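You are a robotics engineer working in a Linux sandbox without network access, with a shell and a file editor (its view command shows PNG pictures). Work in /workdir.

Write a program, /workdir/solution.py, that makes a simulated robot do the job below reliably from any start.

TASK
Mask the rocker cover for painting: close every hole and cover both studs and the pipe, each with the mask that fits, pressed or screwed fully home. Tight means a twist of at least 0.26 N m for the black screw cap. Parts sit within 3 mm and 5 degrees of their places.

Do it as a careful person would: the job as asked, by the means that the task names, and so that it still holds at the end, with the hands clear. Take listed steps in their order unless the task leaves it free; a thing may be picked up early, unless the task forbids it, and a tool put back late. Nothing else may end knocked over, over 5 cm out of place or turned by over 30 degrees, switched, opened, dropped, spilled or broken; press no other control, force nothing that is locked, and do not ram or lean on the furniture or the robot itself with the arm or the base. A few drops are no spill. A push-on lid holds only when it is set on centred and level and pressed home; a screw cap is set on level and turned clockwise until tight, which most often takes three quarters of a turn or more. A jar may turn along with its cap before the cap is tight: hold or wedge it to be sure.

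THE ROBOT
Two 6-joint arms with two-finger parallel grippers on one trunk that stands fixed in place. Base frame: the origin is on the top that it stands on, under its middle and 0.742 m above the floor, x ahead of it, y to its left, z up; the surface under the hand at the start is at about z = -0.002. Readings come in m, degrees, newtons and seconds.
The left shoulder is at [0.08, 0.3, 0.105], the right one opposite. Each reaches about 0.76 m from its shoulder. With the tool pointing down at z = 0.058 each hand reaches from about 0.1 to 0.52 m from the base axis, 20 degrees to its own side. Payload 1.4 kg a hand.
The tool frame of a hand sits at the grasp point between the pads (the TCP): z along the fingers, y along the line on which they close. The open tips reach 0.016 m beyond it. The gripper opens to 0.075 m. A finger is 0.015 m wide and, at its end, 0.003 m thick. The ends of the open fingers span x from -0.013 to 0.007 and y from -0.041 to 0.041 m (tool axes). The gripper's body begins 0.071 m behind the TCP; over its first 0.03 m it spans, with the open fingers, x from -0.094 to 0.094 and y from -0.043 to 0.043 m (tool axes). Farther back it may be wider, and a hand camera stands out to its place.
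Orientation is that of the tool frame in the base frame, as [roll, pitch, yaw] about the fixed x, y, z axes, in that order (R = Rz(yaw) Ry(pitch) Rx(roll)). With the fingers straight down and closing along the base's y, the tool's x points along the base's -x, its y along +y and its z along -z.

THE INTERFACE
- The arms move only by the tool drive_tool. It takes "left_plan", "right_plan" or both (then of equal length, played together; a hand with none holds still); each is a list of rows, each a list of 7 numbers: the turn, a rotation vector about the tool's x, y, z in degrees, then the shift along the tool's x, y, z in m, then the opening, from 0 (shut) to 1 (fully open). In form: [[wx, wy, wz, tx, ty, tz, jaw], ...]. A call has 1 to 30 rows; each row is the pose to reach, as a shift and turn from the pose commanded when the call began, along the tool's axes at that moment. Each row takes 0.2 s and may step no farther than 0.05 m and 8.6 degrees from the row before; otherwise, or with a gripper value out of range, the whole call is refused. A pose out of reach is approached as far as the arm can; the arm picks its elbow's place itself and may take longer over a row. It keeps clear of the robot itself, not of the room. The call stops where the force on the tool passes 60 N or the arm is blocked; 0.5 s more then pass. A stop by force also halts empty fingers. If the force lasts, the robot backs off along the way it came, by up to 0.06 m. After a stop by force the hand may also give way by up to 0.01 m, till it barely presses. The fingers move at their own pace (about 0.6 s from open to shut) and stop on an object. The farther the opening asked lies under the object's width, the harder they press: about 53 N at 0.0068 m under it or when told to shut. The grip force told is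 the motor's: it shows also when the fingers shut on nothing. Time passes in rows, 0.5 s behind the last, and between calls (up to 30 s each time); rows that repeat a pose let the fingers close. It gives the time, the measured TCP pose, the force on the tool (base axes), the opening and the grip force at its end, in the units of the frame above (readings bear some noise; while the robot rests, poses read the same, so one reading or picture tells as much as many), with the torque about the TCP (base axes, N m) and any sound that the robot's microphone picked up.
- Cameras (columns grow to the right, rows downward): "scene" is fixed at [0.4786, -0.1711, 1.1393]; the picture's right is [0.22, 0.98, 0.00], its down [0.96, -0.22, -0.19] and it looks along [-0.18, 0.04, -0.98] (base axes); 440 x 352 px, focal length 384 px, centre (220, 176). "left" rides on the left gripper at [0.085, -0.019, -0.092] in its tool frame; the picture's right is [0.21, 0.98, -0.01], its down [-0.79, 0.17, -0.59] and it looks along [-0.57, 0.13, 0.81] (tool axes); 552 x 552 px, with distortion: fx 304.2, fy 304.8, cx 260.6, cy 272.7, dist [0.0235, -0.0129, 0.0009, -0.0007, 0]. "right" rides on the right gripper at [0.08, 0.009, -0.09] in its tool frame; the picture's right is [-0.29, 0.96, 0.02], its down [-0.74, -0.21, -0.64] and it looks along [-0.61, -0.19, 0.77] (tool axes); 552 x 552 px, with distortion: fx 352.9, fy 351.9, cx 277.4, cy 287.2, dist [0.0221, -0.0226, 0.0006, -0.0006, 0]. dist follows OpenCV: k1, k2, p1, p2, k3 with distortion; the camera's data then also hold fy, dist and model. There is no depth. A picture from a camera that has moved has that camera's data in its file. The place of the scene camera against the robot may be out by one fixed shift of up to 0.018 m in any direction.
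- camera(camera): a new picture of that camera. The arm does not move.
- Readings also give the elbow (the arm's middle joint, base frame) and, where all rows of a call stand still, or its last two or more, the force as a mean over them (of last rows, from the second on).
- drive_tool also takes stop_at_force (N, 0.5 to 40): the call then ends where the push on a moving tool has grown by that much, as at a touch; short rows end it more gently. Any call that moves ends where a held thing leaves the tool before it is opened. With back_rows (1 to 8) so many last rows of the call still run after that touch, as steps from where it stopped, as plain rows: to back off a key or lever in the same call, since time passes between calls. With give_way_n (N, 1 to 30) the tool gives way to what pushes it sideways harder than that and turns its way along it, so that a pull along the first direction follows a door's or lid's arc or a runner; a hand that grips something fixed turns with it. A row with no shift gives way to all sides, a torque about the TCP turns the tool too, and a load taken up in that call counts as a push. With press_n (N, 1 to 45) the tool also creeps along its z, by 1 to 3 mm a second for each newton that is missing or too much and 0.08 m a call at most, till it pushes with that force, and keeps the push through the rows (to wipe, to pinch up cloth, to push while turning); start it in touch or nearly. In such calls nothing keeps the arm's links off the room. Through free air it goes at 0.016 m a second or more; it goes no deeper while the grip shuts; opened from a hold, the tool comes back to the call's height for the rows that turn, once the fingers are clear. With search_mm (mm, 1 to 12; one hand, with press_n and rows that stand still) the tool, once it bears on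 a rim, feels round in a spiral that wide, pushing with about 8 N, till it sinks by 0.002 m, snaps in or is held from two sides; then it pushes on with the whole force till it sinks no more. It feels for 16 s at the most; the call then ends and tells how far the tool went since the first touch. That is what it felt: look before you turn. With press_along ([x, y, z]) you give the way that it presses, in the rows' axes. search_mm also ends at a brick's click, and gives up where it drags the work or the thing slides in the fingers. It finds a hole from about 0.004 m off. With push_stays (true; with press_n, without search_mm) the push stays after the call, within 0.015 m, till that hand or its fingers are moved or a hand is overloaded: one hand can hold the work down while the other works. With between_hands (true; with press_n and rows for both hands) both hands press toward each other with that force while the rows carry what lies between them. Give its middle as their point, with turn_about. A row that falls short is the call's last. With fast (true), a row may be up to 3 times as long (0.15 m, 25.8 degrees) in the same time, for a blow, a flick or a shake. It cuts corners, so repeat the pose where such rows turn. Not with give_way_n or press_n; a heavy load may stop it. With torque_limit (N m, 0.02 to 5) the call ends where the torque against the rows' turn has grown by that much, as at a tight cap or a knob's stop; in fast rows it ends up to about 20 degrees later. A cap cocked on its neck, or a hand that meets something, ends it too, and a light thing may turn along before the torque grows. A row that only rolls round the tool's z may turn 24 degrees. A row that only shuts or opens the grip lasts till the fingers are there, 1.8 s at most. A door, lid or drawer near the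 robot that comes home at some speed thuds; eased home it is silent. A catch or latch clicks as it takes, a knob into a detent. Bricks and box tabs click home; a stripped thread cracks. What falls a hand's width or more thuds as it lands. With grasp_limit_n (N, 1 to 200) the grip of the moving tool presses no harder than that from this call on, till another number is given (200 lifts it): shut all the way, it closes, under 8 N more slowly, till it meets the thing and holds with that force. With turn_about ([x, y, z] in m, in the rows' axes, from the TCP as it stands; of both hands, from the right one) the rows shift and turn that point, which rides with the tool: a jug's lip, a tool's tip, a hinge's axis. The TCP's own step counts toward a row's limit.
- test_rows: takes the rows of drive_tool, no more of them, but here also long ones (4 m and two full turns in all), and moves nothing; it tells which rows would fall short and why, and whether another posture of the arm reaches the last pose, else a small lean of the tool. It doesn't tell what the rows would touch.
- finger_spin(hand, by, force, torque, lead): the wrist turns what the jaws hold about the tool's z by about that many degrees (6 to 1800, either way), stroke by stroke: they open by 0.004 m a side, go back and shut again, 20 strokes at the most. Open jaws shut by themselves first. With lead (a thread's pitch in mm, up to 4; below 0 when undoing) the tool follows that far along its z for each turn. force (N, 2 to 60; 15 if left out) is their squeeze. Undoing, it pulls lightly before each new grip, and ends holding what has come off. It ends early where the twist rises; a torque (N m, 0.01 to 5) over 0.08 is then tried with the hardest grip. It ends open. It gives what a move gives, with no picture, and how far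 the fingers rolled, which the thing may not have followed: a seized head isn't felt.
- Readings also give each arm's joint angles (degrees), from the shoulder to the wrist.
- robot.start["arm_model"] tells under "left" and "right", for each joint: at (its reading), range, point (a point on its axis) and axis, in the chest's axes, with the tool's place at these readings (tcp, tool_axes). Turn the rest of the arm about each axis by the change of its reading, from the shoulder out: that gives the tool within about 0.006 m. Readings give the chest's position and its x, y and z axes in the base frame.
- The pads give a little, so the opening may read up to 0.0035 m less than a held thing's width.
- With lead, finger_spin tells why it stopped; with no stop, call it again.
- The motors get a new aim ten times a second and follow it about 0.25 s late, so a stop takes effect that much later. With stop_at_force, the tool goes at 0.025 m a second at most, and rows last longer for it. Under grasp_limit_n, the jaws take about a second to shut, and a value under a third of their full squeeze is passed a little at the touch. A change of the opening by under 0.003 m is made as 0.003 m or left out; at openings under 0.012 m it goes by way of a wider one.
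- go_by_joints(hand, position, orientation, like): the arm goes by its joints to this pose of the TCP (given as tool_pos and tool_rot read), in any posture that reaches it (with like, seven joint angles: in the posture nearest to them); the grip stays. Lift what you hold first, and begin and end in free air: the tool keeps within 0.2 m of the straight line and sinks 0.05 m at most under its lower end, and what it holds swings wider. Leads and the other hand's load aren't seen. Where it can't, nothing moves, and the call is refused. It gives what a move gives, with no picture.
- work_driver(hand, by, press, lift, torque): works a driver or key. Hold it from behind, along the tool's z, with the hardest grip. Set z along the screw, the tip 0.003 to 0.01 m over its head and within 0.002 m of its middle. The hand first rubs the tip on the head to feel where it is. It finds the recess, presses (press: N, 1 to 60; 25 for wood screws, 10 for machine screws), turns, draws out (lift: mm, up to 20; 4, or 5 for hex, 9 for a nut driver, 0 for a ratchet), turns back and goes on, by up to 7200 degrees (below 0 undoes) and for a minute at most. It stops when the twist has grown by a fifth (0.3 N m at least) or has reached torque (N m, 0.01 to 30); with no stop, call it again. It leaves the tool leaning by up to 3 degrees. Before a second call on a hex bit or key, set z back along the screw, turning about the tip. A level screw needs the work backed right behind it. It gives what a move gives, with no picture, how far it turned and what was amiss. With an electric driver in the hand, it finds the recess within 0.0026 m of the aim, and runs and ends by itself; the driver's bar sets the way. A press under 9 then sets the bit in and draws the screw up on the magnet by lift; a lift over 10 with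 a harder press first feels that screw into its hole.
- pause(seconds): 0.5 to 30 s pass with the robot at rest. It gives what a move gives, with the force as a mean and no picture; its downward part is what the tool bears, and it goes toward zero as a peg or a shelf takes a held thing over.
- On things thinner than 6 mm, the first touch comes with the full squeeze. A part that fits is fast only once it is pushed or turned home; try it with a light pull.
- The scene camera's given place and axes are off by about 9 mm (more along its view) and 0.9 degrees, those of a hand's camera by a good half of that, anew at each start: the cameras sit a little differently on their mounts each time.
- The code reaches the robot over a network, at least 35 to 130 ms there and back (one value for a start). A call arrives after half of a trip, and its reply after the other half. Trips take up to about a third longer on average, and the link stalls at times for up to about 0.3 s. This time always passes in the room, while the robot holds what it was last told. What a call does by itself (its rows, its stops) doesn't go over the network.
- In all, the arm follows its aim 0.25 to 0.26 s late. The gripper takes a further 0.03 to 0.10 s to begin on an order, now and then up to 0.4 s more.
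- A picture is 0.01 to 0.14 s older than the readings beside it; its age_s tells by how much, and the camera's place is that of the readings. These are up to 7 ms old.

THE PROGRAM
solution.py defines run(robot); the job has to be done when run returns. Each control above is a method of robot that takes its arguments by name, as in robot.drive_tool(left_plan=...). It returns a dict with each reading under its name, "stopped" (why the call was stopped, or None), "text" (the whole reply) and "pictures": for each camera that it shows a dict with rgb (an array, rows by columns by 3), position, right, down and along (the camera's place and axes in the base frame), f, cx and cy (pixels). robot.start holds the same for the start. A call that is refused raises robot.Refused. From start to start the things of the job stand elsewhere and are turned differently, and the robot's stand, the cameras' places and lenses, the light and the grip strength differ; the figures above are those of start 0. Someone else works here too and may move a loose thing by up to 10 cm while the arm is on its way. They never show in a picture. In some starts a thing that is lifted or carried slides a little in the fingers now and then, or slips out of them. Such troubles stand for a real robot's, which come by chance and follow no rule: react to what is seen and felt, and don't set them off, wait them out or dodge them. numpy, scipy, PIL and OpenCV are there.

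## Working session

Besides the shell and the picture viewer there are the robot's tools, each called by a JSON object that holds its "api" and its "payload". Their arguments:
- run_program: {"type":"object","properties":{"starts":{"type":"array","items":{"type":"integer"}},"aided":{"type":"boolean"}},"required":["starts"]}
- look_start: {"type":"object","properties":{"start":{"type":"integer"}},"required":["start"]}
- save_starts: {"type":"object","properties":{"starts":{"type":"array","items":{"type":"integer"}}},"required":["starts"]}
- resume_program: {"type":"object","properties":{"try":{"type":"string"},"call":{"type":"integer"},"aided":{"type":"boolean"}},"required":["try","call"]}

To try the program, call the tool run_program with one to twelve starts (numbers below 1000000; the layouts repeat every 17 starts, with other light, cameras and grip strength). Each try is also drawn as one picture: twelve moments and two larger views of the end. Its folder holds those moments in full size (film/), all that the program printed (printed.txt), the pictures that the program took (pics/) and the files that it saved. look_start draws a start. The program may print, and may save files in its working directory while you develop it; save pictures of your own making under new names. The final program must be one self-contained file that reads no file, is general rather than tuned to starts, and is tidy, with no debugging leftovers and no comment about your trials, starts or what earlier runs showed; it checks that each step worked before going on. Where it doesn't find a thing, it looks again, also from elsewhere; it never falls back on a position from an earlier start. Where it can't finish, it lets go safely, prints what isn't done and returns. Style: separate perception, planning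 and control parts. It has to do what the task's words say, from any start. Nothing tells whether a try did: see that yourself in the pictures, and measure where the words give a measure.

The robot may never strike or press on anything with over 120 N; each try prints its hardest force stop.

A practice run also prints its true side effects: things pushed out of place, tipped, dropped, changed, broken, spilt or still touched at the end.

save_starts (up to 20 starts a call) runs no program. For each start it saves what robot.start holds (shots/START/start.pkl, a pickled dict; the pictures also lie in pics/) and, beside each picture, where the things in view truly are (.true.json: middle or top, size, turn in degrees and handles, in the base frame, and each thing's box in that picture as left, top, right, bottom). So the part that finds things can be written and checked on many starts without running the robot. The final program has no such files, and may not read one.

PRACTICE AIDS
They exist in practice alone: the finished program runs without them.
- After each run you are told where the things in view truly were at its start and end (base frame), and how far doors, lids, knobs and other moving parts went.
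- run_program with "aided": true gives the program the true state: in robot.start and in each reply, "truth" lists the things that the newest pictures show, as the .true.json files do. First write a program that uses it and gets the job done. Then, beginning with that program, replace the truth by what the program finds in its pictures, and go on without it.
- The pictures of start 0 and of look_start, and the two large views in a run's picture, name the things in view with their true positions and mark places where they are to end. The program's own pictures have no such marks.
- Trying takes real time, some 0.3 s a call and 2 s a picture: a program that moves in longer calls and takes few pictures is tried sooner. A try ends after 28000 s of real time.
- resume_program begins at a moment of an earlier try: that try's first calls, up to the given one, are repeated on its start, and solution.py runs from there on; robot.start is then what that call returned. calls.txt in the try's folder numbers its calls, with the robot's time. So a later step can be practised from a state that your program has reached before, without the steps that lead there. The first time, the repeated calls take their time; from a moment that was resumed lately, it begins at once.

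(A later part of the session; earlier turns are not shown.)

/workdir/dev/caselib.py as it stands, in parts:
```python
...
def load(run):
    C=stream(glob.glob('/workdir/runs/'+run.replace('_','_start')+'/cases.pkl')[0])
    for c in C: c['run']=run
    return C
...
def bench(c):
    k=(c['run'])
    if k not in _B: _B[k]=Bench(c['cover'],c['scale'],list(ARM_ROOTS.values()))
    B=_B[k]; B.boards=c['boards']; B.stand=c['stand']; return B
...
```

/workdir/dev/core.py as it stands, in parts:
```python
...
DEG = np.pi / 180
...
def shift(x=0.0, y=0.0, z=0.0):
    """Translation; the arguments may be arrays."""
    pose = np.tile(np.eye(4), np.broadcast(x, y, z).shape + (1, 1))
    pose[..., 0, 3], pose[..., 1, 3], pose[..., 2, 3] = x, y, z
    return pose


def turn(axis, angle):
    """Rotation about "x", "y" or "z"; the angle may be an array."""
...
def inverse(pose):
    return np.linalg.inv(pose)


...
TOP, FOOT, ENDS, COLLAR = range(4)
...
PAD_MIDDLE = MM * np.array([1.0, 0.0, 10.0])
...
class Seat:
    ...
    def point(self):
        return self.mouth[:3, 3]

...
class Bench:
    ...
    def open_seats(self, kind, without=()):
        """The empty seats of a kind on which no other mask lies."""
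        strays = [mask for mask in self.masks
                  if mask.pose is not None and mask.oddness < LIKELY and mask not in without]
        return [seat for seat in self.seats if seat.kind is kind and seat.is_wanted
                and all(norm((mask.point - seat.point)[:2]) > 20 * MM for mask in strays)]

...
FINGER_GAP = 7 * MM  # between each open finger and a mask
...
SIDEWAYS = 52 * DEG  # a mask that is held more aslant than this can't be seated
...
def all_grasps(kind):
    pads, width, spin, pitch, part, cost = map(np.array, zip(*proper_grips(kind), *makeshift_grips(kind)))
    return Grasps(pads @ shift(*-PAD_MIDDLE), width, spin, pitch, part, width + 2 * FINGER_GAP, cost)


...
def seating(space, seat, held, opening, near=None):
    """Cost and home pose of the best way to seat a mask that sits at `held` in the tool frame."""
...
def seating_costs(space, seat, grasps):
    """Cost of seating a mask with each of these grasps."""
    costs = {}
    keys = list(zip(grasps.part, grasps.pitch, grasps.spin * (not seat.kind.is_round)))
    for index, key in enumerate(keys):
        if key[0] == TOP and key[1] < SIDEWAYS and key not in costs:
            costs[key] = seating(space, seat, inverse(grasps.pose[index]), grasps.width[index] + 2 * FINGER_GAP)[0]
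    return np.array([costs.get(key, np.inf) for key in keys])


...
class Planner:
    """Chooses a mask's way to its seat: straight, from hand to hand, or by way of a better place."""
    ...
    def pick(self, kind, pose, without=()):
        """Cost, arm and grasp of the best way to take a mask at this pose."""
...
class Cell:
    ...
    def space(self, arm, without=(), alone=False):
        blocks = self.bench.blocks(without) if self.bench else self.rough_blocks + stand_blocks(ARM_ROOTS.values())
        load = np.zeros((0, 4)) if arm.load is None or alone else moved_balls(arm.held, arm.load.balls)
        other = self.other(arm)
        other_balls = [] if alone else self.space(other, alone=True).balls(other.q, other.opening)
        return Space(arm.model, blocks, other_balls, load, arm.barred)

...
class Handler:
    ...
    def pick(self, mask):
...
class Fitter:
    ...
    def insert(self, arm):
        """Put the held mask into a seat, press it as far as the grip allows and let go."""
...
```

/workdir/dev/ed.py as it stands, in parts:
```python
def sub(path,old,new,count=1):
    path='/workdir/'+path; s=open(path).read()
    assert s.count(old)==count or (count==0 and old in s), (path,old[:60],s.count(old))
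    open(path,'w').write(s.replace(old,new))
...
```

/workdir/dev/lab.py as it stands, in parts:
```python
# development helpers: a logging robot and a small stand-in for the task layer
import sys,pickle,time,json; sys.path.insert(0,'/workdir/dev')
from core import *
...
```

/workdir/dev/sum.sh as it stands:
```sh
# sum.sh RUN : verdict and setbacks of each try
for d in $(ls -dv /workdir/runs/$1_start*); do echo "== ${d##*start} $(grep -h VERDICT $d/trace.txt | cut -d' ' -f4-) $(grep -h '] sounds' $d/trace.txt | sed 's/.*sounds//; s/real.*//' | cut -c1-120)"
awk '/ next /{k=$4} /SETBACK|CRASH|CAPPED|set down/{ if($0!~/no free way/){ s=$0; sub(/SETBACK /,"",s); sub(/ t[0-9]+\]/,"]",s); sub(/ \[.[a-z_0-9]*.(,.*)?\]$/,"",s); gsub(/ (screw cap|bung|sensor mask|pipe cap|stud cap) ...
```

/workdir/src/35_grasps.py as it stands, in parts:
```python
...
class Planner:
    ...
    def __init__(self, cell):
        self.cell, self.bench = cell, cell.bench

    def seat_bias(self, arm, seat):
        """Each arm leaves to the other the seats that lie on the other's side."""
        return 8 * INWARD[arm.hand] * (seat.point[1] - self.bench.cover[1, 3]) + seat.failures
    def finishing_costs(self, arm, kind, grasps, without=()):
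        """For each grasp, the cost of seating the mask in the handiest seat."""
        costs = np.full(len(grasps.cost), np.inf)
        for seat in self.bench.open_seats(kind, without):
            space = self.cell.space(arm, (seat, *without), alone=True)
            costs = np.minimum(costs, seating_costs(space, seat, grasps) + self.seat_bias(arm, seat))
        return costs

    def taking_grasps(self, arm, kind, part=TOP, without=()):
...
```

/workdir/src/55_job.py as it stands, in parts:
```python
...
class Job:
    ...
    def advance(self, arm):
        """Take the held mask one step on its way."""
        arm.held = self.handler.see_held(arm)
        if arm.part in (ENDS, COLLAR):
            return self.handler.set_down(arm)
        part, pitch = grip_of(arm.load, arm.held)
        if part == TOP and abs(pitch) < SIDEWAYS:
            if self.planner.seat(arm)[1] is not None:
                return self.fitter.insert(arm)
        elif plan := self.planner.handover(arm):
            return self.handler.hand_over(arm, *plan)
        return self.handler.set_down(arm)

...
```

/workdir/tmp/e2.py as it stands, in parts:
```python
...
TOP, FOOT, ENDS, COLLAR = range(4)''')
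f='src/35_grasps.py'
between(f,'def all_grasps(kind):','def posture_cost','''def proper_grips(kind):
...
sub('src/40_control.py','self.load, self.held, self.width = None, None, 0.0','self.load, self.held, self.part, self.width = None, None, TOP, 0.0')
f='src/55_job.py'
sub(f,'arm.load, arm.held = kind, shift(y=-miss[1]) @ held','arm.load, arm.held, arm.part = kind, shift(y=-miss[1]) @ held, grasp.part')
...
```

View /workdir/tmp/a.png

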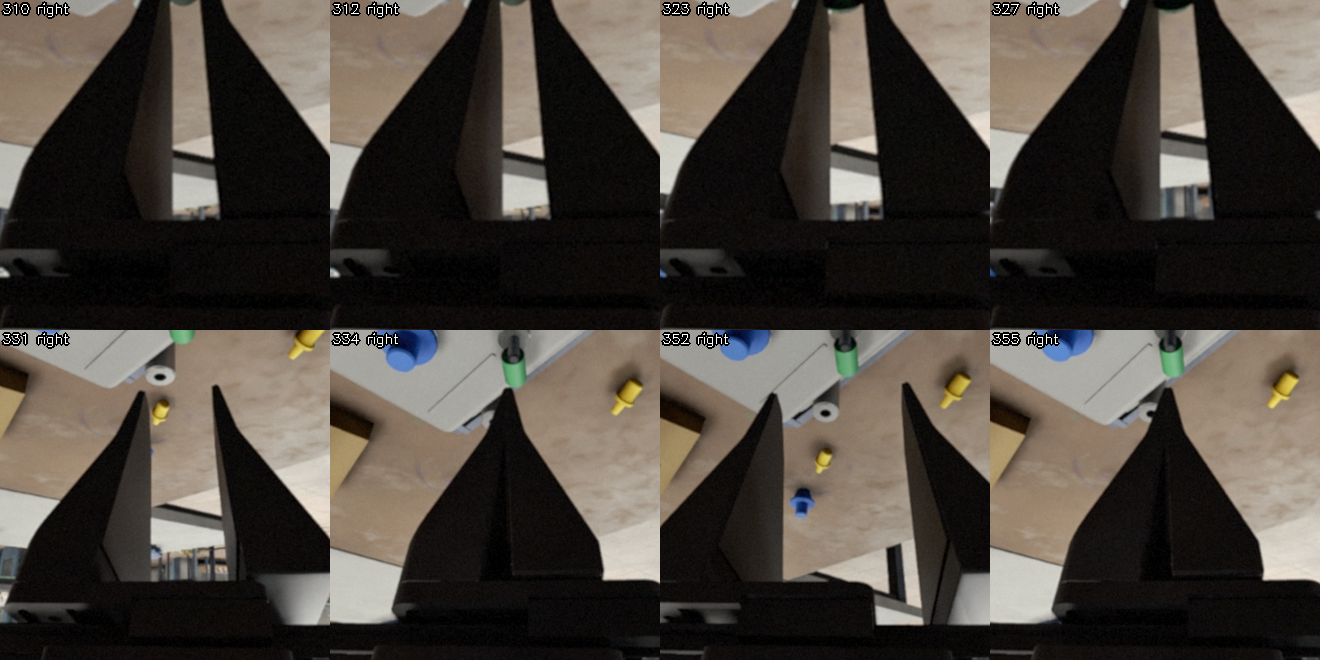

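```bash
cd /workdir && cat > tmp/e.py <<'EOF'
import sys; sys.path.insert(0,'/workdir/dev')
from ed import *
sub('src/35_grasps.py','''    """Cost of seating a mask with each of these grasps."""
    costs = {}
    keys = list(zip(grasps.part, grasps.pitch, grasps.spin * (not seat.kind.is_round)))
    for index, key in enumerate(keys):
        if key[0] == TOP and key[1] < SIDEWAYS and key not in costs:
            costs[key] = seating(space, seat, inverse(grasps.pose[index]), grasps.width[index] + 2 * FINGER_GAP)[0]
''','''    """Cost of seating a mask with each of these grasps; high where that fails if it sits a little askew."""
    costs = {}
    keys = list(zip(grasps.part, grasps.pitch, grasps.spin * (not seat.kind.is_round)))
    askew = shift(*PAD_MIDDLE) @ turn("y", np.array([-2.5, 2.5]) * DEG) @ shift(*-PAD_MIDDLE)
    for key, pose, width in zip(keys, grasps.pose, grasps.width):
        if key[0] == TOP and key[1] < SIDEWAYS and key not in costs:
            low, high = sorted(seating(space, seat, held, width + 2 * FINGER_GAP)[0] for held in askew @ inverse(pose))
            costs[key] = min(high, low + 6)
''')
EOF
python tmp/e.py && sh dev/build.sh && cat > tmp/q.py <<'EOF'
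import sys,time; sys.path.insert(0,'/workdir/dev')
from lab import *
import core
C=pickle.load(open('tmp/cell.pkl','rb')); P=Planner(C); arm=C.arms[0]
for seat in C.bench.open_seats(arm.load):
    sp=C.space(arm,(seat,),alone=True)
    g=all_grasps(arm.load); g=g[(g.spin==0)&(g.part==TOP)]
    print(np.c_[g.pitch/DEG,g.cost,seating_costs(sp,seat,g)].round(2)[:10].T)
for m in C.bench.masks:
    if m.oddness<.3:
        t=time.time(); pose=shift(*m.point[:2],m.floor); c,a,g=P.pick(m.kind,pose,(m,)); print(m.kind.name,m.point,round(c,2),a and a.hand,g and (g.part,round(g.pitch/DEG)),round(time.time()-t,1))
EOF
python tmp/q.py
```

```text
[[-40.   -30.   -20.   -10.     0.    10.    20.    30.    40.    50.  ]
 [  1.95   1.1    0.49   0.12   0.     0.05   0.18   0.41   0.73   1.14]
 [  3.45   1.84   0.76    inf    inf    inf    inf   0.44   0.63   0.88]]
[[-40.   -30.   -20.   -10.     0.    10.    20.    30.    40.    50.  ]
 [  1.95   1.1    0.49   0.12   0.     0.05   0.18   0.41   0.73   1.14]
 [  4.09   2.06   0.88   0.46   6.59   6.3    0.26   0.4    0.61   0.89]]
blue bung [ 0.09 -0.11  0.01] -0.32 left (np.int64(0), 20) 0.7
orange sensor mask [0.48 0.04 0.01] 1.53 left (np.int64(0), -10) 0.1
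red pipe cap [0.35 0.15 0.03] -0.82 left (np.int64(0), 10) 0.5
yellow bung [ 0.49 -0.27  0.01] -0.78 right (np.int64(0), 10) 0.8
yellow bung [ 0.49 -0.41  0.01] -0.77 right (np.int64(0), 10) 0.8
green stud cap [0.31 0.15 0.03] 0.64 left (np.int64(0), 30) 0.7
green stud cap [ 0.28 -0.5   0.03] -0.28 right (np.int64(0), 0) 0.5
```

```bash
cd /workdir && cat > tmp/e.py <<'EOF'
import sys; sys.path.insert(0,'/workdir/dev')
from ed import *
sub('src/35_grasps.py','''        self.cell, self.bench = cell, cell.bench

    def seat_bias''','''        self.cell, self.bench = cell, cell.bench
        self.vain_pitches = collections.defaultdict(list)

    def seat_bias''')
sub('src/35_grasps.py','''        """For each grasp, the cost of seating the mask in the handiest seat."""''','''        """For each grasp, the cost of seating the mask in the handiest seat; higher if it was tried in vain."""''')
sub('src/35_grasps.py','''self.seat_bias(arm, seat))
        return costs
''','''self.seat_bias(arm, seat))
        return costs + 2 * sum(np.abs(grasps.pitch - pitch) < 8 * DEG for pitch in self.vain_pitches[arm, kind])
''')
sub('src/55_job.py','''                return self.fitter.insert(arm)
''','''                return self.fitter.insert(arm)
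            self.planner.vain_pitches[arm, arm.load].append(pitch)
''')
EOF
python tmp/e.py && sed -n 1,30p src/00_geometry.py
```

```text
"""Mask a rocker cover for painting with two soft six-joint arms.

Lengths are in metres and angles in radians. Poses are 4 x 4 matrices. The world frame lies
close to the robot's base frame, but is level and has z = 0 on the bench.
"""
import contextlib
import copy
import itertools
from dataclasses import dataclass, field, replace

import cv2
import numpy as np
from scipy.spatial import ConvexHull
from scipy.spatial.transform import Rotation

MM = 0.001
DEG = np.pi / 180
UP = np.array([0.0, 0.0, 1.0])
HANDS = ("left", "right")


# ======================================================================================
# Geometry
# ======================================================================================

def shift(x=0.0, y=0.0, z=0.0):
    """Translation; the arguments may be arrays."""
    pose = np.tile(np.eye(4), np.broadcast(x, y, z).shape + (1, 1))
    pose[..., 0, 3], pose[..., 1, 3], pose[..., 2, 3] = x, y, z
    return pose
```

```bash
cd /workdir && sed -i 's/^import contextlib$/import collections\nimport contextlib/' src/00_geometry.py && sh dev/build.sh && cp dev/solution_dev.py solution.py && python tmp/q.py | tail -3
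```

```text
yellow bung [ 0.49 -0.41  0.01] -0.77 right (np.int64(0), 10) 0.8
green stud cap [0.31 0.15 0.03] 0.64 left (np.int64(0), 30) 0.7
green stud cap [ 0.28 -0.5   0.03] -0.28 right (np.int64(0), 0) 0.5
```

{"api": "run_program", "payload": {"starts": [147,150,151,152,153,154,155,156,157,158], "aided": true}}

```text
start 147: the program ran to its end; ended at 1725 s after 1369 calls; force stops 0; side effects: none; picture: runs/033_start147/film.png
truly, at the start (base frame, m): blue bung middle [0.501, -0.563, 0.01], turned 59.0 degrees; blue bung middle [0.205, -0.395, 0.01], turned 147.0 degrees; blue bung middle [0.094, -0.093, 0.01], turned 145.0 degrees; blue bung middle [0.386, 0.243, 0.01], turned -148.0 degrees; yellow bung middle [0.496, -0.402, 0.001], turned 65.0 degrees; yellow bung middle [0.085, 0.176, 0.001], turned 94.0 degrees; yellow bung middle [0.497, -0.259, 0.001], turned 63.0 degrees; yellow bung middle [0.142, -0.158, 0.001], turned -85.0 degrees; green stud cap middle [0.286, -0.482, 0.024], turned 61.0 degrees; red pipe cap middle [0.355, 0.16, 0.027], turned 129.0 degrees; black screw cap middle [0.22, -0.631, 0.008], turned -87.0 degrees; orange sensor mask middle [0.486, 0.05, 0.007], turned -174.0 degrees; mask board middle [0.319, -0.528, 0.004], turned 100.0 degrees; mask board middle [0.308, 0.132, 0.004], turned 93.0 degrees; rocker cover middle [0.334, -0.195, 0.033], turned 94.0 degrees
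truly, at the end (base frame, m): blue bung middle [0.337, -0.231, 0.047], turned 112.0 degrees; blue bung middle [0.342, -0.306, 0.047], turned 171.0 degrees; blue bung middle [0.332, -0.156, 0.047], turned 107.0 degrees; blue bung middle [0.327, -0.081, 0.047], turned 161.0 degrees; yellow bung middle [0.419, -0.32, 0.045], turned -95.0 degrees; yellow bung middle [0.25, -0.068, 0.045], turned 147.0 degrees; yellow bung middle [0.401, -0.058, 0.045], turned 69.0 degrees; green stud cap middle [0.369, -0.116, 0.056], turned 30.0 degrees; red pipe cap middle [0.287, -0.056, 0.058], turned 90.0 degrees; black screw cap middle [0.303, -0.271, 0.059], turned 20.0 degrees; orange sensor mask middle [0.292, -0.121, 0.046], turned 94.0 degrees; mask board middle [0.319, -0.528, 0.004], turned 100.0 degrees

start 150: the program ran to its end; ended at 1261 s after 938 calls; force stops 0; side effects: none; picture: runs/033_start150/film.png
truly, at the start (base frame, m): blue bung middle [0.048, -0.134, 0.015], turned -110.0 degrees; blue bung middle [0.133, 0.036, 0.015], turned -19.0 degrees; blue bung middle [0.544, 0.384, 0.015], turned -8.0 degrees; blue bung middle [0.161, 0.5, 0.015], turned -122.0 degrees; yellow bung middle [0.16, -0.028, 0.006], turned -82.0 degrees; yellow bung middle [0.447, 0.154, 0.006], turned 21.0 degrees; yellow bung middle [0.416, 0.002, 0.006], turned -30.0 degrees; yellow bung middle [0.472, 0.633, 0.006], turned 151.0 degrees; green stud cap middle [0.454, 0.573, 0.031], turned -26.0 degrees; red pipe cap middle [0.506, 0.581, 0.034], turned 132.0 degrees; black screw cap middle [0.367, -0.193, 0.013], turned 50.0 degrees; orange sensor mask middle [0.269, 0.644, 0.012], turned 47.0 degrees; mask board middle [0.426, 0.534, 0.008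], turned 73.0 degrees; mask board middle [0.247, -0.119, 0.008], turned 77.0 degrees; rocker cover middle [0.323, 0.191, 0.041], turned 76.0 degrees
truly, at the end (base frame, m): blue bung middle [0.294, 0.069, 0.057], turned -125.0 degrees; blue bung middle [0.314, 0.15, 0.057], turned 16.0 degrees; blue bung middle [0.354, 0.312, 0.057], turned 27.0 degrees; blue bung middle [0.334, 0.231, 0.057], turned 171.0 degrees; yellow bung middle [0.277, 0.353, 0.055], turned -3.0 degrees; yellow bung middle [0.442, 0.312, 0.055], turned -3.0 degrees; green stud cap middle [0.387, 0.261, 0.067], turned 152.0 degrees; red pipe cap middle [0.321, 0.353, 0.069], turned 78.0 degrees; black screw cap middle [0.264, 0.119, 0.071], turned -17.0 degrees; orange sensor mask middle [0.304, 0.282, 0.056], turned 76.0 degrees; mask board middle [0.426, 0.534, 0.008], turned 73.0 degrees

start 151: the program ran to its end; ended at 1224 s after 965 calls; force stops 0; side effects: none; picture: runs/033_start151/film.png
truly, at the start (base frame, m): blue bung middle [0.462, -0.553, 0.017], turned -82.0 degrees; blue bung middle [0.104, -0.609, 0.017], turned -28.0 degrees; blue bung middle [0.169, 0.071, 0.017], turned -32.0 degrees; blue bung middle [0.513, 0.255, 0.017], turned -49.0 degrees; yellow bung middle [0.163, -0.523, 0.008], turned -154.0 degrees; yellow bung middle [0.365, 0.299, 0.008], turned 138.0 degrees; green stud cap middle [0.368, 0.24, 0.032], turned 155.0 degrees; red pipe cap middle [0.418, 0.192, 0.035], turned -40.0 degrees; black screw cap middle [0.228, -0.609, 0.015], turned 15.0 degrees; orange sensor mask middle [0.463, 0.083, 0.014], turned -177.0 degrees; mask board middle [0.356, 0.181, 0.011], turned 83.0 degrees; rocker cover middle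 [0.316, -0.151, 0.041], turned 83.0 degrees; mask board middle [0.275, -0.49, 0.011], turned 84.0 degrees
truly, at the end (base frame, m): blue bung middle [0.303, -0.268, 0.056], turned -22.0 degrees; blue bung middle [0.312, -0.19, 0.056], turned 90.0 degrees; blue bung middle [0.322, -0.112, 0.056], turned -40.0 degrees; blue bung middle [0.331, -0.034, 0.057], turned -93.0 degrees; yellow bung middle [0.38, -0.296, 0.054], turned 89.0 degrees; yellow bung middle [0.412, -0.024, 0.054], turned -14.0 degrees; yellow bung middle [0.254, -0.005, 0.054], turned -43.0 degrees; green stud cap middle [0.349, -0.234, 0.066], turned 174.0 degrees; green stud cap middle [0.367, -0.078, 0.066], turned 109.0 degrees; red pipe cap middle [0.295, 0.0, 0.067], turned -73.0 degrees; black screw cap middle [0.27, -0.224, 0.069], turned 134.0 degrees; orange sensor mask middle [0.287, -0.068, 0.055], turned 83.0 degrees; mask board middle [0.276, -0.491, 0.011], turned 85.0 degrees

start 152: the program ran to its end; ended at 1368 s after 983 calls; force stops 0; side effects: none; picture: runs/033_start152/film.png
truly, at the start (base frame, m): blue bung middle [0.501, -0.31, 0.013], turned 32.0 degrees; blue bung middle [0.519, -0.43, 0.013], turned 32.0 degrees; blue bung middle [0.503, -0.009, 0.013], turned 45.0 degrees; yellow bung middle [0.235, -0.447, 0.003], turned -108.0 degrees; yellow bung middle [0.466, 0.146, 0.003], turned 146.0 degrees; yellow bung middle [0.175, -0.587, 0.003], turned -97.0 degrees; green stud cap middle [0.35, 0.132, 0.028], turned 107.0 degrees; red pipe cap middle [0.271, -0.626, 0.031], turned 8.0 degrees; black screw cap middle [0.17, -0.488, 0.011], turned -96.0 degrees; orange sensor mask middle [0.255, 0.294, 0.009], turned -86.0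 degrees; rocker cover middle [0.338, -0.175, 0.037], turned 85.0 degrees; mask board middle [0.366, 0.159, 0.006], turned -95.0 degrees; mask board middle [0.323, -0.565, 0.006], turned -83.0 degrees
truly, at the end (base frame, m): blue bung middle [0.328, -0.296, 0.053], turned 11.0 degrees; blue bung middle [0.334, -0.216, 0.053], turned 34.0 degrees; blue bung middle [0.341, -0.136, 0.053], turned -139.0 degrees; blue bung middle [0.348, -0.056, 0.053], turned 32.0 degrees; yellow bung middle [0.43, -0.043, 0.051], turned -46.0 degrees; yellow bung middle [0.269, -0.03, 0.051], turned 35.0 degrees; red pipe cap middle [0.31, -0.023, 0.064], turned 143.0 degrees; black screw cap middle [0.292, -0.253, 0.066], turned -53.0 degrees; orange sensor mask middle [0.304, -0.093, 0.051], turned 85.0 degrees; mask board middle [0.323, -0.565, 0.006], turned -83.0 degrees

start 153: the program ran to its end; ended at 1088 s after 810 calls; force stops 0; side effects: none; picture: runs/033_start153/film.png
truly, at the start (base frame, m): blue bung middle [0.587, -0.383, 0.017], turned -115.0 degrees; blue bung middle [0.199, -0.463, 0.017], turned 77.0 degrees; blue bung middle [0.374, 0.296, 0.017], turned -54.0 degrees; blue bung middle [0.464, 0.235, 0.017], turned -74.0 degrees; yellow bung middle [0.441, -0.514, 0.025], turned 136.0 degrees; yellow bung middle [0.504, -0.141, 0.008], turned 45.0 degrees; yellow bung middle [0.5, -0.269, 0.007], turned 27.0 degrees; yellow bung middle [0.248, 0.063, 0.011], turned 125.0 degrees; green stud cap middle [0.371, -0.442, 0.034], turned 142.0 degrees; red pipe cap middle [0.337, 0.207, 0.037], turned -1.0 degrees; black screw cap middle [0.407, -0.634, 0.015], turned -171.0 degrees; orange sensor mask middle [0.244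, 0.305, 0.014], turned 166.0 degrees; mask board middle [0.384, -0.516, 0.01], turned 111.0 degrees; mask board middle [0.302, 0.173, 0.01], turned 88.0 degrees; rocker cover middle [0.346, -0.165, 0.044], turned 100.0 degrees
truly, at the end (base frame, m): blue bung middle [0.369, -0.292, 0.06], turned -99.0 degrees; blue bung middle [0.354, -0.208, 0.06], turned 137.0 degrees; blue bung middle [0.34, -0.123, 0.06], turned -104.0 degrees; blue bung middle [0.325, -0.038, 0.06], turned -114.0 degrees; yellow bung middle [0.459, -0.299, 0.058], turned 169.0 degrees; yellow bung middle [0.287, -0.328, 0.058], turned 74.0 degrees; yellow bung middle [0.407, -0.002, 0.058], turned 51.0 degrees; yellow bung middle [0.235, -0.031, 0.058], turned 17.0 degrees; green stud cap middle [0.377, -0.072, 0.071], turned -158.0 degrees; red pipe cap middle [0.277, -0.013, 0.072], turned -46.0 degrees; black screw cap middle [0.32, -0.257, 0.074], turned 152.0 degrees; orange sensor mask middle [0.29, -0.088, 0.059], turned 99.0 degrees; mask board middle [0.384, -0.516, 0.01], turned 111.0 degrees

start 154: the program ran to its end; ended at 1269 s after 939 calls; force stops 0; side effects: none; picture: runs/033_start154/film.png
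truly, at the start (base frame, m): blue bung middle [0.487, -0.09, 0.014], turned -9.0 degrees; blue bung middle [0.449, 0.143, 0.014], turned 108.0 degrees; blue bung middle [0.528, -0.261, 0.014], turned -144.0 degrees; blue bung middle [0.418, -0.643, 0.014], turned -14.0 degrees; yellow bung middle [0.402, 0.111, 0.006], turned -177.0 degrees; yellow bung middle [0.143, -0.271, 0.006], turned -63.0 degrees; yellow bung middle [0.355, 0.237, 0.006], turned -18.0 degrees; yellow bung middle [0.619, -0.387, 0.006], turned -64.0 degrees; green stud cap middle [0.376, -0.523, 0.029], turned 61.0 degrees; red pipe cap middle [0.325, -0.553, 0.031], turned 78.0 degrees; black screw cap middle [0.125, 0.082, 0.012], turned 33.0 degrees; orange sensor mask middle [0.51, -0.642, 0.011], turned -72.0 degrees; mask board middle [0.279, 0.152, 0.008], turned -54.0 degrees; mask board middle [0.375, -0.494, 0.008], turned -75.0 degrees; rocker cover middle [0.319, -0.17, 0.037], turned -75.0 degrees
truly, at the end (base frame, m): blue bung middle [0.347, -0.277, 0.052], turned -41.0 degrees; blue bung middle [0.29, -0.061, 0.052], turned 99.0 degrees; blue bung middle [0.328, -0.205, 0.052], turned -126.0 degrees; blue bung middle [0.309, -0.133, 0.052], turned 64.0 degrees; yellow bung middle [0.212, -0.062, 0.05], turned -99.0 degrees; green stud cap middle [0.261, -0.107, 0.06], turned 133.0 degrees; red pipe cap middle [0.39, -0.295, 0.062], turned 123.0 degrees; black screw cap middle [0.334, -0.088, 0.064], turned 72.0 degrees; orange sensor mask middle [0.373, -0.232, 0.05], turned -75.0 degrees; mask board middle [0.375, -0.493, 0.008], turned -75.0 degrees

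start 155: the program ran to its end; ended at 1215 s after 872 calls; force stops 1, the hardest at 60 N; side effects: none; picture: runs/033_start155/film.png
truly, at the start (base frame, m): blue bung middle [0.222, -0.498, 0.011], turned 102.0 degrees; blue bung middle [0.607, -0.457, 0.011], turned -56.0 degrees; blue bung middle [0.126, 0.183, 0.011], turned 97.0 degrees; blue bung middle [0.576, 0.116, 0.011], turned 171.0 degrees; yellow bung middle [0.496, -0.196, 0.002], turned -37.0 degrees; yellow bung middle [0.195, 0.207, 0.002], turned 125.0 degrees; yellow bung middle [0.505, -0.331, 0.002], turned 110.0 degrees; yellow bung middle [0.229, 0.039, 0.002], turned 175.0 degrees; green stud cap middle [0.355, 0.345, 0.027], turned 35.0 degrees; green stud cap middle [0.345, -0.316, 0.027], turned -169.0 degrees; red pipe cap middle [0.41, -0.327, 0.03], turned 155.0 degrees; black screw cap middle [0.212, -0.292, 0.009], turned 13.0 degrees; orange sensor mask middle [0.36, 0.428, 0.008], turned -136.0 degrees; mask board middle [0.353, 0.309, 0.005], turned 93.0 degrees; mask board middle [0.363, -0.37, 0.005], turned 82.0 degrees; rocker cover middle [0.354, -0.047, 0.036], turned 90.0 degrees
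truly, at the end (base frame, m): blue bung middle [0.354, -0.088, 0.052], turned 180.0 degrees; blue bung middle [0.354, -0.17, 0.052], turned 9.0 degrees; blue bung middle [0.353, -0.006, 0.052], turned 160.0 degrees; blue bung middle [0.353, 0.076, 0.052], turned 144.0 degrees; yellow bung middle [0.271, -0.191, 0.05], turned -43.0 degrees; yellow bung middle [0.438, -0.19, 0.05], turned -30.0 degrees; yellow bung middle [0.436, 0.097, 0.05], turned 40.0 degrees; yellow bung middle [0.269, 0.096, 0.05], turned 2.0 degrees; green stud cap middle [0.396, 0.035, 0.062], turned -83.0 degrees; green stud cap middle [0.397, -0.129, 0.062], turned -136.0 degrees; red pipe cap middle [0.311, 0.107, 0.064], turned 166.0 degrees; black screw cap middle [0.314, -0.129, 0.066], turned 118.0 degrees; orange sensor mask middle [0.312, 0.035, 0.051], turned 90.0 degrees; mask board middle [0.363, -0.37, 0.005], turned 82.0 degrees; mask board middle [0.353, 0.309, 0.005], turned 93.0 degrees

start 156: the program ran to its end; ended at 1304 s after 989 calls; force stops 0; side effects: none; picture: runs/033_start156/film.png
truly, at the start (base frame, m): blue bung middle [0.191, -0.038, 0.01], turned -10.0 degrees; blue bung middle [0.34, -0.379, 0.01], turned 156.0 degrees; blue bung middle [0.219, 0.218, 0.01], turned 6.0 degrees; blue bung middle [0.209, 0.438, 0.01], turned 142.0 degrees; yellow bung middle [0.476, -0.141, 0.001], turned 23.0 degrees; yellow bung middle [0.482, 0.564, 0.001], turned 137.0 degrees; yellow bung middle [0.466, -0.362, 0.001], turned -132.0 degrees; yellow bung middle [0.484, 0.509, 0.001], turned 146.0 degrees; green stud cap middle [0.415, -0.204, 0.025], turned -166.0 degrees; green stud cap middle [0.432, 0.47, 0.025], turned -148.0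 degrees; red pipe cap middle [0.482, 0.434, 0.028], turned -99.0 degrees; black screw cap middle [0.485, -0.083, 0.008], turned 158.0 degrees; orange sensor mask middle [0.593, 0.203, 0.007], turned 75.0 degrees; mask board middle [0.428, -0.263, 0.004], turned 86.0 degrees; mask board middle [0.419, 0.412, 0.004], turned 78.0 degrees; rocker cover middle [0.37, 0.108, 0.034], turned 82.0 degrees
truly, at the end (base frame, m): blue bung middle [0.388, 0.225, 0.049], turned 40.0 degrees; blue bung middle [0.352, -0.009, 0.049], turned -147.0 degrees; blue bung middle [0.376, 0.147, 0.049], turned -4.0 degrees; blue bung middle [0.364, 0.069, 0.049], turned 75.0 degrees; yellow bung middle [0.312, 0.256, 0.048], turned 38.0 degrees; yellow bung middle [0.47, 0.232, 0.048], turned 35.0 degrees; green stud cap middle [0.423, 0.179, 0.059], turned 175.0 degrees; red pipe cap middle [0.353, 0.26, 0.06], turned -129.0 degrees; black screw cap middle [0.32, 0.036, 0.062], turned 72.0 degrees; orange sensor mask middle [0.343, 0.192, 0.048], turned 81.0 degrees

start 157: the program ran to its end; ended at 1257 s after 918 calls; force stops 0; side effects: none; picture: runs/033_start157/film.png
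truly, at the start (base frame, m): blue bung middle [0.225, -0.44, 0.011], turned 36.0 degrees; blue bung middle [0.189, -0.624, 0.011], turned -88.0 degrees; blue bung middle [0.19, -0.07, 0.011], turned 34.0 degrees; blue bung middle [0.354, 0.086, 0.011], turned -38.0 degrees; yellow bung middle [0.114, 0.018, 0.002], turned 151.0 degrees; yellow bung middle [0.525, -0.427, 0.002], turned -60.0 degrees; yellow bung middle [0.085, -0.054, 0.002], turned 167.0 degrees; green stud cap middle [0.392, -0.471, 0.025], turned 11.0 degrees; green stud cap middle [0.321, 0.221, 0.025], turned -164.0 degrees; red pipe cap middle [0.339, 0.254, 0.028], turned 156.0 degrees; black screw cap middle [0.266, -0.514, 0.009], turned -180.0 degrees; orange sensor mask middle [0.54, 0.094, 0.008], turned 74.0 degrees; mask board middle [0.327, 0.19, 0.005], turned 110.0 degrees; mask board middle [0.382, -0.509, 0.005], turned 95.0 degrees; rocker cover middle [0.349, -0.159, 0.034], turned 96.0 degrees
truly, at the end (base frame, m): blue bung middle [0.362, -0.271, 0.048], turned 82.0 degrees; blue bung middle [0.346, -0.122, 0.048], turned 4.0 degrees; blue bung middle [0.354, -0.196, 0.048], turned -9.0 degrees; blue bung middle [0.338, -0.048, 0.049], turned -91.0 degrees; yellow bung middle [0.26, -0.038, 0.046], turned -70.0 degrees; yellow bung middle [0.411, -0.021, 0.046], turned -4.0 degrees; yellow bung middle [0.44, -0.281, 0.047], turned -159.0 degrees; green stud cap middle [0.381, -0.081, 0.057], turned 169.0 degrees; red pipe cap middle [0.297, -0.024, 0.058], turned 97.0 degrees; black screw cap middle [0.322, -0.238, 0.06], turned 169.0 degrees; orange sensor mask middle [0.305, -0.089, 0.047], turned 95.0 degrees; mask board middle [0.382, -0.509, 0.005], turned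 95.0 degrees

start 158: the program ran to its end; ended at 1132 s after 860 calls; force stops 0; side effects: none; picture: runs/033_start158/film.png
truly, at the start (base frame, m): blue bung middle [0.601, -0.336, 0.012], turned 42.0 degrees; blue bung middle [0.328, -0.6, 0.014], turned -76.0 degrees; blue bung middle [0.37, 0.3, 0.012], turned 158.0 degrees; blue bung middle [0.513, 0.133, 0.012], turned -160.0 degrees; yellow bung middle [0.463, -0.512, 0.002], turned -48.0 degrees; yellow bung middle [0.543, -0.207, 0.002], turned 79.0 degrees; yellow bung middle [0.618, -0.22, 0.002], turned -26.0 degrees; yellow bung middle [0.162, 0.257, 0.002], turned -91.0 degrees; green stud cap middle [0.292, -0.47, 0.028], turned -10.0 degrees; green stud cap middle [0.326, 0.214, 0.028], turned 2.0 degrees; red pipe cap middle [0.38, 0.231, 0.031], turned 37.0 degrees; black screw cap middle [0.2, -0.35, 0.01], turned -143.0 degrees; orange sensor mask middle [0.113, 0.062, 0.008], turned -56.0 degrees; mask board middle [0.288, -0.514, 0.005], turned 104.0 degrees; mask board middle [0.315, 0.181, 0.005], turned 97.0 degrees; rocker cover middle [0.339, -0.163, 0.037], turned 96.0 degrees
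truly, at the end (base frame, m): blue bung middle [0.352, -0.289, 0.054], turned 55.0 degrees; blue bung middle [0.344, -0.205, 0.054], turned 14.0 degrees; blue bung middle [0.336, -0.121, 0.054], turned 104.0 degrees; blue bung middle [0.327, -0.038, 0.054], turned 169.0 degrees; yellow bung middle [0.438, -0.302, 0.052], turned -96.0 degrees; yellow bung middle [0.41, -0.008, 0.052], turned 36.0 degrees; yellow bung middle [0.241, -0.025, 0.052], turned 94.0 degrees; yellow bung middle [0.269, -0.318, 0.052], turned 60.0 degrees; green stud cap middle [0.376, -0.075, 0.064], turned -22.0 degrees; red pipe cap middle [0.283, -0.01, 0.065], turned 2.0 degrees; black screw cap middle [0.307, -0.251, 0.068], turned -149.0 degrees; orange sensor mask middle [0.29, -0.083, 0.052], turned 97.0 degrees; mask board middle [0.288, -0.514, 0.005], turned 104.0 degrees
```

```bash
cd /workdir && sh dev/sum.sh 033 30 | sed 's/\[[0-9]*\] [a-z]* absent; //g'; grep -c "no free way" runs/033_*/trace.txt | tr '\n' ' '
```

```text
== 147 0 t=1716 bla-0.2 blu-0.0 blu-0.0 blu-0.0 blu-0.0 ora+0.1 red-0.3 gre+0.5 gre+0.5 yel-0.2 yel-0.2 yel-0.2 yel-0.2  [] 
[562] orange it does not find its seat; [696] orange it does not find its seat; [840] orange it does not find its seat; [846] set down orange [138.4 -9.4 15.4]; [1288] yellow the arm fell short; 
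== 150 0 t=1252 bla+0.4 blu-0.1 blu-0.1 blu-0.1 blu-0.1 ora+0.2 red-0.6 gre+0.5 gre+0.5 yel+0.0 yel+0.0 yel+0.0 yel+0.0  [] 
== 151 0 t=1201 bla-0.2 blu-0.5 blu-0.5 blu-0.5 blu+0.5 ora-0.3 red-1.3 gre+0.7 gre+0.7 yel-0.5 yel-0.5 yel-0.5 yel-0.5  [] 
[290] blue stopped in row 5 (right hand): the held thing left the tool; [294] blue it has slipped out of the fingers; 
== 152 0 t=1358 bla+0.6 blu+0.5 blu+0.5 blu+0.5 blu+0.5 ora-0.3 red-0.4 gre+0.6 gre+0.6 yel+0.5 yel+0.5 yel+0.5 yel+0.5  [] 
[414] set down orange [192.4 40.6 15.9]; 
== 153 0 t=1077 bla+0.0 blu+0.0 blu+0.0 blu+0.0 blu+0.0 ora+0.3 red-0.9 gre+1.3 gre+1.3 yel+0.2 yel+0.2 yel+0.2 yel+0.2  [] 
== 154 0 t=1257 bla+0.3 blu+0.4 blu+0.4 blu+0.4 blu+0.4 ora-0.5 red-0.8 gre-0.0 gre-0.0 yel+0.2 yel+0.2 yel+0.2 yel+0.2  [] 
== 155 0 t=1198 bla+0.3 blu-0.3 blu-0.3 blu-0.3 blu-0.3 ora-0.1 red-0.7 gre+0.4 gre+0.4 yel-0.2 yel-0.2 yel-0.2 yel-0.2  [] 

== 156 0 t=1292 bla-0.4 blu-0.6 blu-0.6 blu-0.6 blu-0.6 ora-0.5 red-1.5 gre+0.5 gre+0.5 yel+0.3 yel-0.7 yel+0.3 yel+0.3  [] 
[650] green it has slipped out of the fingers; [667] green it has slipped out of the fingers; 
== 157 0 t=1246 bla-0.2 blu+0.0 blu+0.0 blu+0.0 blu+1.0 ora+0.2 red-1.2 gre+0.6 gre+0.6 yel+0.9 yel+0.9 yel-0.1 yel-0.1  [] 
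[799] yellow it is not offered as planned; [806] yellow it can't be brought over a seat; [850] set down yellow [215.4 -45.8 14.3]; 
== 158 0 t=1122 bla+0.8 blu+0.5 blu+0.5 blu+0.5 blu+0.5 ora-0.3 red-1.2 gre+1.0 gre+1.0 yel+0.6 yel+0.6 yel+0.6 yel+0.6  [] 
runs/033_start147/trace.txt:0 runs/033_start150/trace.txt:0 runs/033_start151/trace.txt:0 runs/033_start152/trace.txt:0 runs/033_start153/trace.txt:2 runs/033_start154/trace.txt:0 runs/033_start155/trace.txt:0 runs/033_start156/trace.txt:0 runs/033_start157/trace.txt:0 runs/033_start158/trace.txt:0 
```

```bash
cd /workdir && sh dev/tr.sh 033_147 395 900 130 | grep -v "examine\|held" | cut -c1-110 | head -75; grep -n "def fit_held" -A32 src/25_masks.py; grep -n "'entry'" -A10 dev/lab.py | head -24
```

```text
[405 t500] entry [0 0] [-1.6 -0.9 -6.6] 13.3 true 0.053 3
[406] press 6/9 12/8.4 20/7.4 27/5.8 34/-0.21/snap
[415 t515] seated #41 blue tilt 1 ov 0.99/1.40 [-0.1 -0.1 -0.7]
[415 t515] next orange sensor mask [482.8 38.1 12] 0.0147 1
[418 t519] plan right 1.25 0 25.3 10 [40 47 62 42 10 36]
[432 t542] grip [0.3 -0.5 0.9] 11.3 9.9 51.2
[447 t559] entry [0 0] [-1.3 -1.4 -2] 6.3 true 0.062 16
[455 t568] entry [0 0] [-1.8 -0.6 -1.1] 4.6 true 0.062 14
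[462 t576] entry [1 0] [0.1 -1.5 -0.7] 4.2 true 0.061 14
[473 t587] entry [-1 0] [-2 -0.8 -0.4] 5.4 true 0.061 13
[482 t596] entry [0 1] [-1.9 -0.4 -0.3] 4.3 true 0.061 13
[490 t605] entry [0 -1] [1 -0.6 -0.3] 6.9 true 0.061 13
[496 t612] entry [2 0] [0.2 -1.8 -0.4] 4.6 true 0.061 13
[504 t620] entry [-2 0] [-1.4 1.9 -0.9] 7.4 true 0.061 12
[510 t627] entry [1.2 1] [-1.1 -1.1 0.1] 5.3 true 0.061 13
[520 t637] entry [-1.2 -1] [0.5 0.5 -0.4] 0.2 true 0.061 13
[529 t647] entry [1.2 -1] [0.8 -2.3 -0.2] 5.9 true 0.061 14
[538 t656] entry [-1.2 1] [-2.3 -0 -0.8] 5.8 true 0.061 13
[548 t667] entry [3 0] [-0.3 -3.4 -0.1] 6.5 true 0.062 14
[560 t679] entry [-3 0] [-0.1 2.2 -0.9] 4.4 true 0.061 12
[562 t681] SETBACK orange sensor mask it does not find its seat ['advance', 'insert', 'feel_in']
[574 t694] entry [0 0] [0.3 0.2 -0.5] 7.1 true 0.061 13
[586 t706] entry [0 0] [-0.1 -0.4 -0.3] 4.1 true 0.061 13
[594 t715] entry [1 0] [-0.8 -1.4 -0.3] 5.6 true 0.061 14
[603 t724] entry [-1 0] [1.3 1.2 -0.5] 3.6 true 0.061 13
[614 t736] entry [0 1] [-0.7 -0.1 -0.3] 6.6 true 0.061 13
[624 t746] entry [0 -1] [0.3 0.1 -0.6] 5 true 0.061 13
[632 t755] entry [2 0] [0.1 -2.8 -0.3] 5.6 true 0.061 14
[642 t765] entry [-2 0] [-0.5 1.3 -0.6] 5.8 true 0.061 13
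[648 t772] entry [1.2 1] [-1.2 -2.1 -0.1] 4.9 true 0.061 13
[657 t781] entry [-1.2 -1] [0.4 0.9 -0.8] 5.3 true 0.061 12
[665 t790] entry [1.2 -1] [1.2 -1.5 -0.1] 5.1 true 0.061 13
[673 t798] entry [-1.2 1] [-2 1.5 -0.5] 5 true 0.061 12
[685 t811] entry [3 0] [0.6 -4.5 -0.2] 4.4 true 0.062 14
[694 t820] entry [-3 0] [-0.3 2.2 -1.1] 6.3 true 0.061 12
[696 t822] SETBACK orange sensor mask it does not find its seat ['advance', 'insert', 'feel_in']
[707 t833] entry [0 0] [0.6 -0.5 -0.6] 6.1 true 0.061 13
[716 t843] entry [0 0] [0.7 0.7 -0.4] 1.8 true 0.061 13
[727 t855] entry [1 0] [-1.7 -2 -0.3] 5.2 true 0.061 13
[740 t868] entry [-1 0] [-0.6 0.2 -0.3] 8.8 true 0.062 15
[748 t877] entry [0 1] [-1.5 -0.3 -0.7] 5.4 true 0.061 13
[758 t888] entry [0 -1] [-0.3 -0.9 -1] 5.8 true 0.061 13
[766 t896] entry [2 0] [-1.5 -2 -0.3] 6.3 true 0.061 13
[776 t907] entry [-2 0] [0.4 0.8 -0.4] 6.4 true 0.061 13
[786 t917] entry [1.2 1] [-0 -2.5 -0.3] 5.8 true 0.061 14
[793 t925] entry [-1.2 -1] [-0.2 0.7 -0.8] 7 true 0.061 13
[805 t938] entry [1.2 -1] [-0.7 -2.2 -0.1] 5.7 true 0.061 13
[816 t949] entry [-1.2 1] [-2.1 -0 -0.6] 4.7 true 0.061 13
[824 t958] entry [3 0] [-0 -3.3 -0.3] 4.6 true 0.061 14
[838 t972] entry [-3 0] [-1.4 3.1 -0.7] 5.4 true 0.061 12
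[840 t974] SETBACK orange sensor mask it does not find its seat ['advance', 'insert', 'feel_in']
[846 t984] set down orange sensor mask [138.4 -9.4 15.4]
[849 t989] next orange sensor mask [138.4 -9.4 15.4] 0 2
[854 t998] plan left 3.29 0 25.3 20 [-65 10 117 37 14 -3]
[857 t1001] plan left 9.06 0 25.3 60 [-87 -5 141 6 -22 3]
[865 t1015] grip [-0.2 0.3 -1] 11.3 9.6 51.1
[872 t1030] handover [208.4 105.1 85.9] [-21 5 112 64 32 -8] [84 5 113 28 21 -100] 80
[874 t1030] offered #139 orange tilt 73 ov 0.94/1.42 [-0.6 -1.8 -0.4]
[882 t1042] grip [-0.1 0.4 0.9] 15.6 14.4 51.5
[893 t1065] handover [300.1 -14.8 122.8] [26 22 96 63 -45 81] [-41 -33 146 4 27 68] 20
[895 t1065] offered #142 orange tilt 54 ov 0.93/1.33 [1.1 -2.5 3.3]
363:def fit_held(kind, view, tool, held, opening, is_pushed=False):
364-    """Fit a mask that was last known to sit at `held` in the tool frame.
365-
366-    It seldom turns in the fingers, so a fit that has it turned must be clearly the better.
367-    A plug is gripped too hard for a push to turn it."""
368-    shape, pad, expected = held_shape(kind, held, opening, is_pushed), tool @ shift(*PAD_MIDDLE), tool @ held
369-    patch = Patch(view, kind, apply(expected, kind.middle[None])[0], 6 * MM)
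370-    patch.allow_sheen(kind.points[kind.points[:, 2] == kind.height], expected)
371-    fits = [fit_pose(shape, [patch], expected, near_to(expected, pad, PUSHED if is_pushed else GRIPPED))]
372-    angles = np.array([0, -18, 18, -36, 36, -60, 60]) * DEG
373-    for angle in angles[:0 if is_pushed and kind.plug else 3 if fits[0].merit > 1.25 else None]:
374-        slipped = turned_about(expected, pad[:3, 3], pad[:3, 1] * angle)
375-        fits.append(fit_pose(shape, [patch], slipped, near_to(slipped, pad, SLIPPED)))
376-        fits[-1].merit -= 0.05 + 0.2 * angle_between(fits[-1].pose[:3, 2], expected[:3, 2])
377-    fit = best_of(fits)
378-    trace("merits", np.array([(100 * fit.merit, np.arccos(fit.pose[2, 2]) / DEG) for fit in fits]).astype(int)) if VERBOSE else 0  # DEV
379-    trace("held", kind, shape, fit, [patch], near_to(expected, pad, pose_spread(1, 1))(fit.pose))  # DEV
380-    return fit
381-
382-
383-def fit_seated(kind, view, home):
384-    """Fit a mask that sits in its seat, whether it is down or not."""
385-    shape = shape_of(kind, True)
386-    patch = Patch(view, kind, apply(home, np.vstack(kind.head)).mean(0) + 4 * MM * UP, 8 * MM)
387-    mouth, spread = home @ shift(z=kind.depth), pose_spread(1, 1) * [0.3, 0.3, 8, 4, 4, 3]
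388-    starts = [shift(z=share * kind.depth) @ home for share in (0.0, 0.5)]
389-    fit = best_of([fit_pose(shape, [patch], start, near_to(home, mouth, spread)) for start in starts])
390-    if fit.overlap < 0.9 and not kind.is_screwed:
391-        for axis in circle(25 * DEG, 6):
392-            cocked = turned_about(starts[1], mouth[:3, 3], np.r_[axis, 0])
393-            other = fit_pose(shape, [patch], cocked, near_to(cocked, mouth, 2 * spread))
394-            fit = best_of([fit, replace(other, merit=other.merit - 0.08)])
395-    trace("seated", kind, shape, fit, [patch], (fit.pose - home)[:3, 3] / MM)  # DEV
52:        if tag=='entry':
53-            seat,arm,nudge=a; t=true_thing(s.R,seat.kind.name,seat.point) if s.R.truth else {}
54-            a=(nudge,((arm.tool@arm.held)[:3,3]-seat.point)/MM,arm.reading('contact_force')[2],'true',t.get('centre',[0,0,0])[2],t.get('tilt'))
55-        if tag=='SETBACK': a+=([x.name for x in traceback.extract_tb(a[1].__traceback__)][1:],)
56-        if tag in('press','screw'):
57-            s.f.write((f'\n[{len(s.R.log)-1}] {tag}' if s.last!=tag else '')+' '+'/'.join(f(round(x,1 if abs(x)>1.5 else 2) if not isinstance(x,str) else x) for x in a if not isinstance(x,str) or x))
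58-        else: s.f.write(f'\n[{len(s.R.log)-1} t{s.now():.0f}] {tag} '+' '.join(map(f,a)))
59-        s.last=tag; s.f.flush()
60-    def close(s):
61-        pickle.dump(s.fits,open('fits.pkl','wb'))
62-        s('sounds',[(n,r['heard']) for n,(_,_,r) in enumerate(s.R.log) if r.get('heard') not in(None,'snap')],'real',time.time()-s.t0,'cpu',time.process_time(),'rss',__import__('resource').getrusage(0).ru_maxrss//1024)
```

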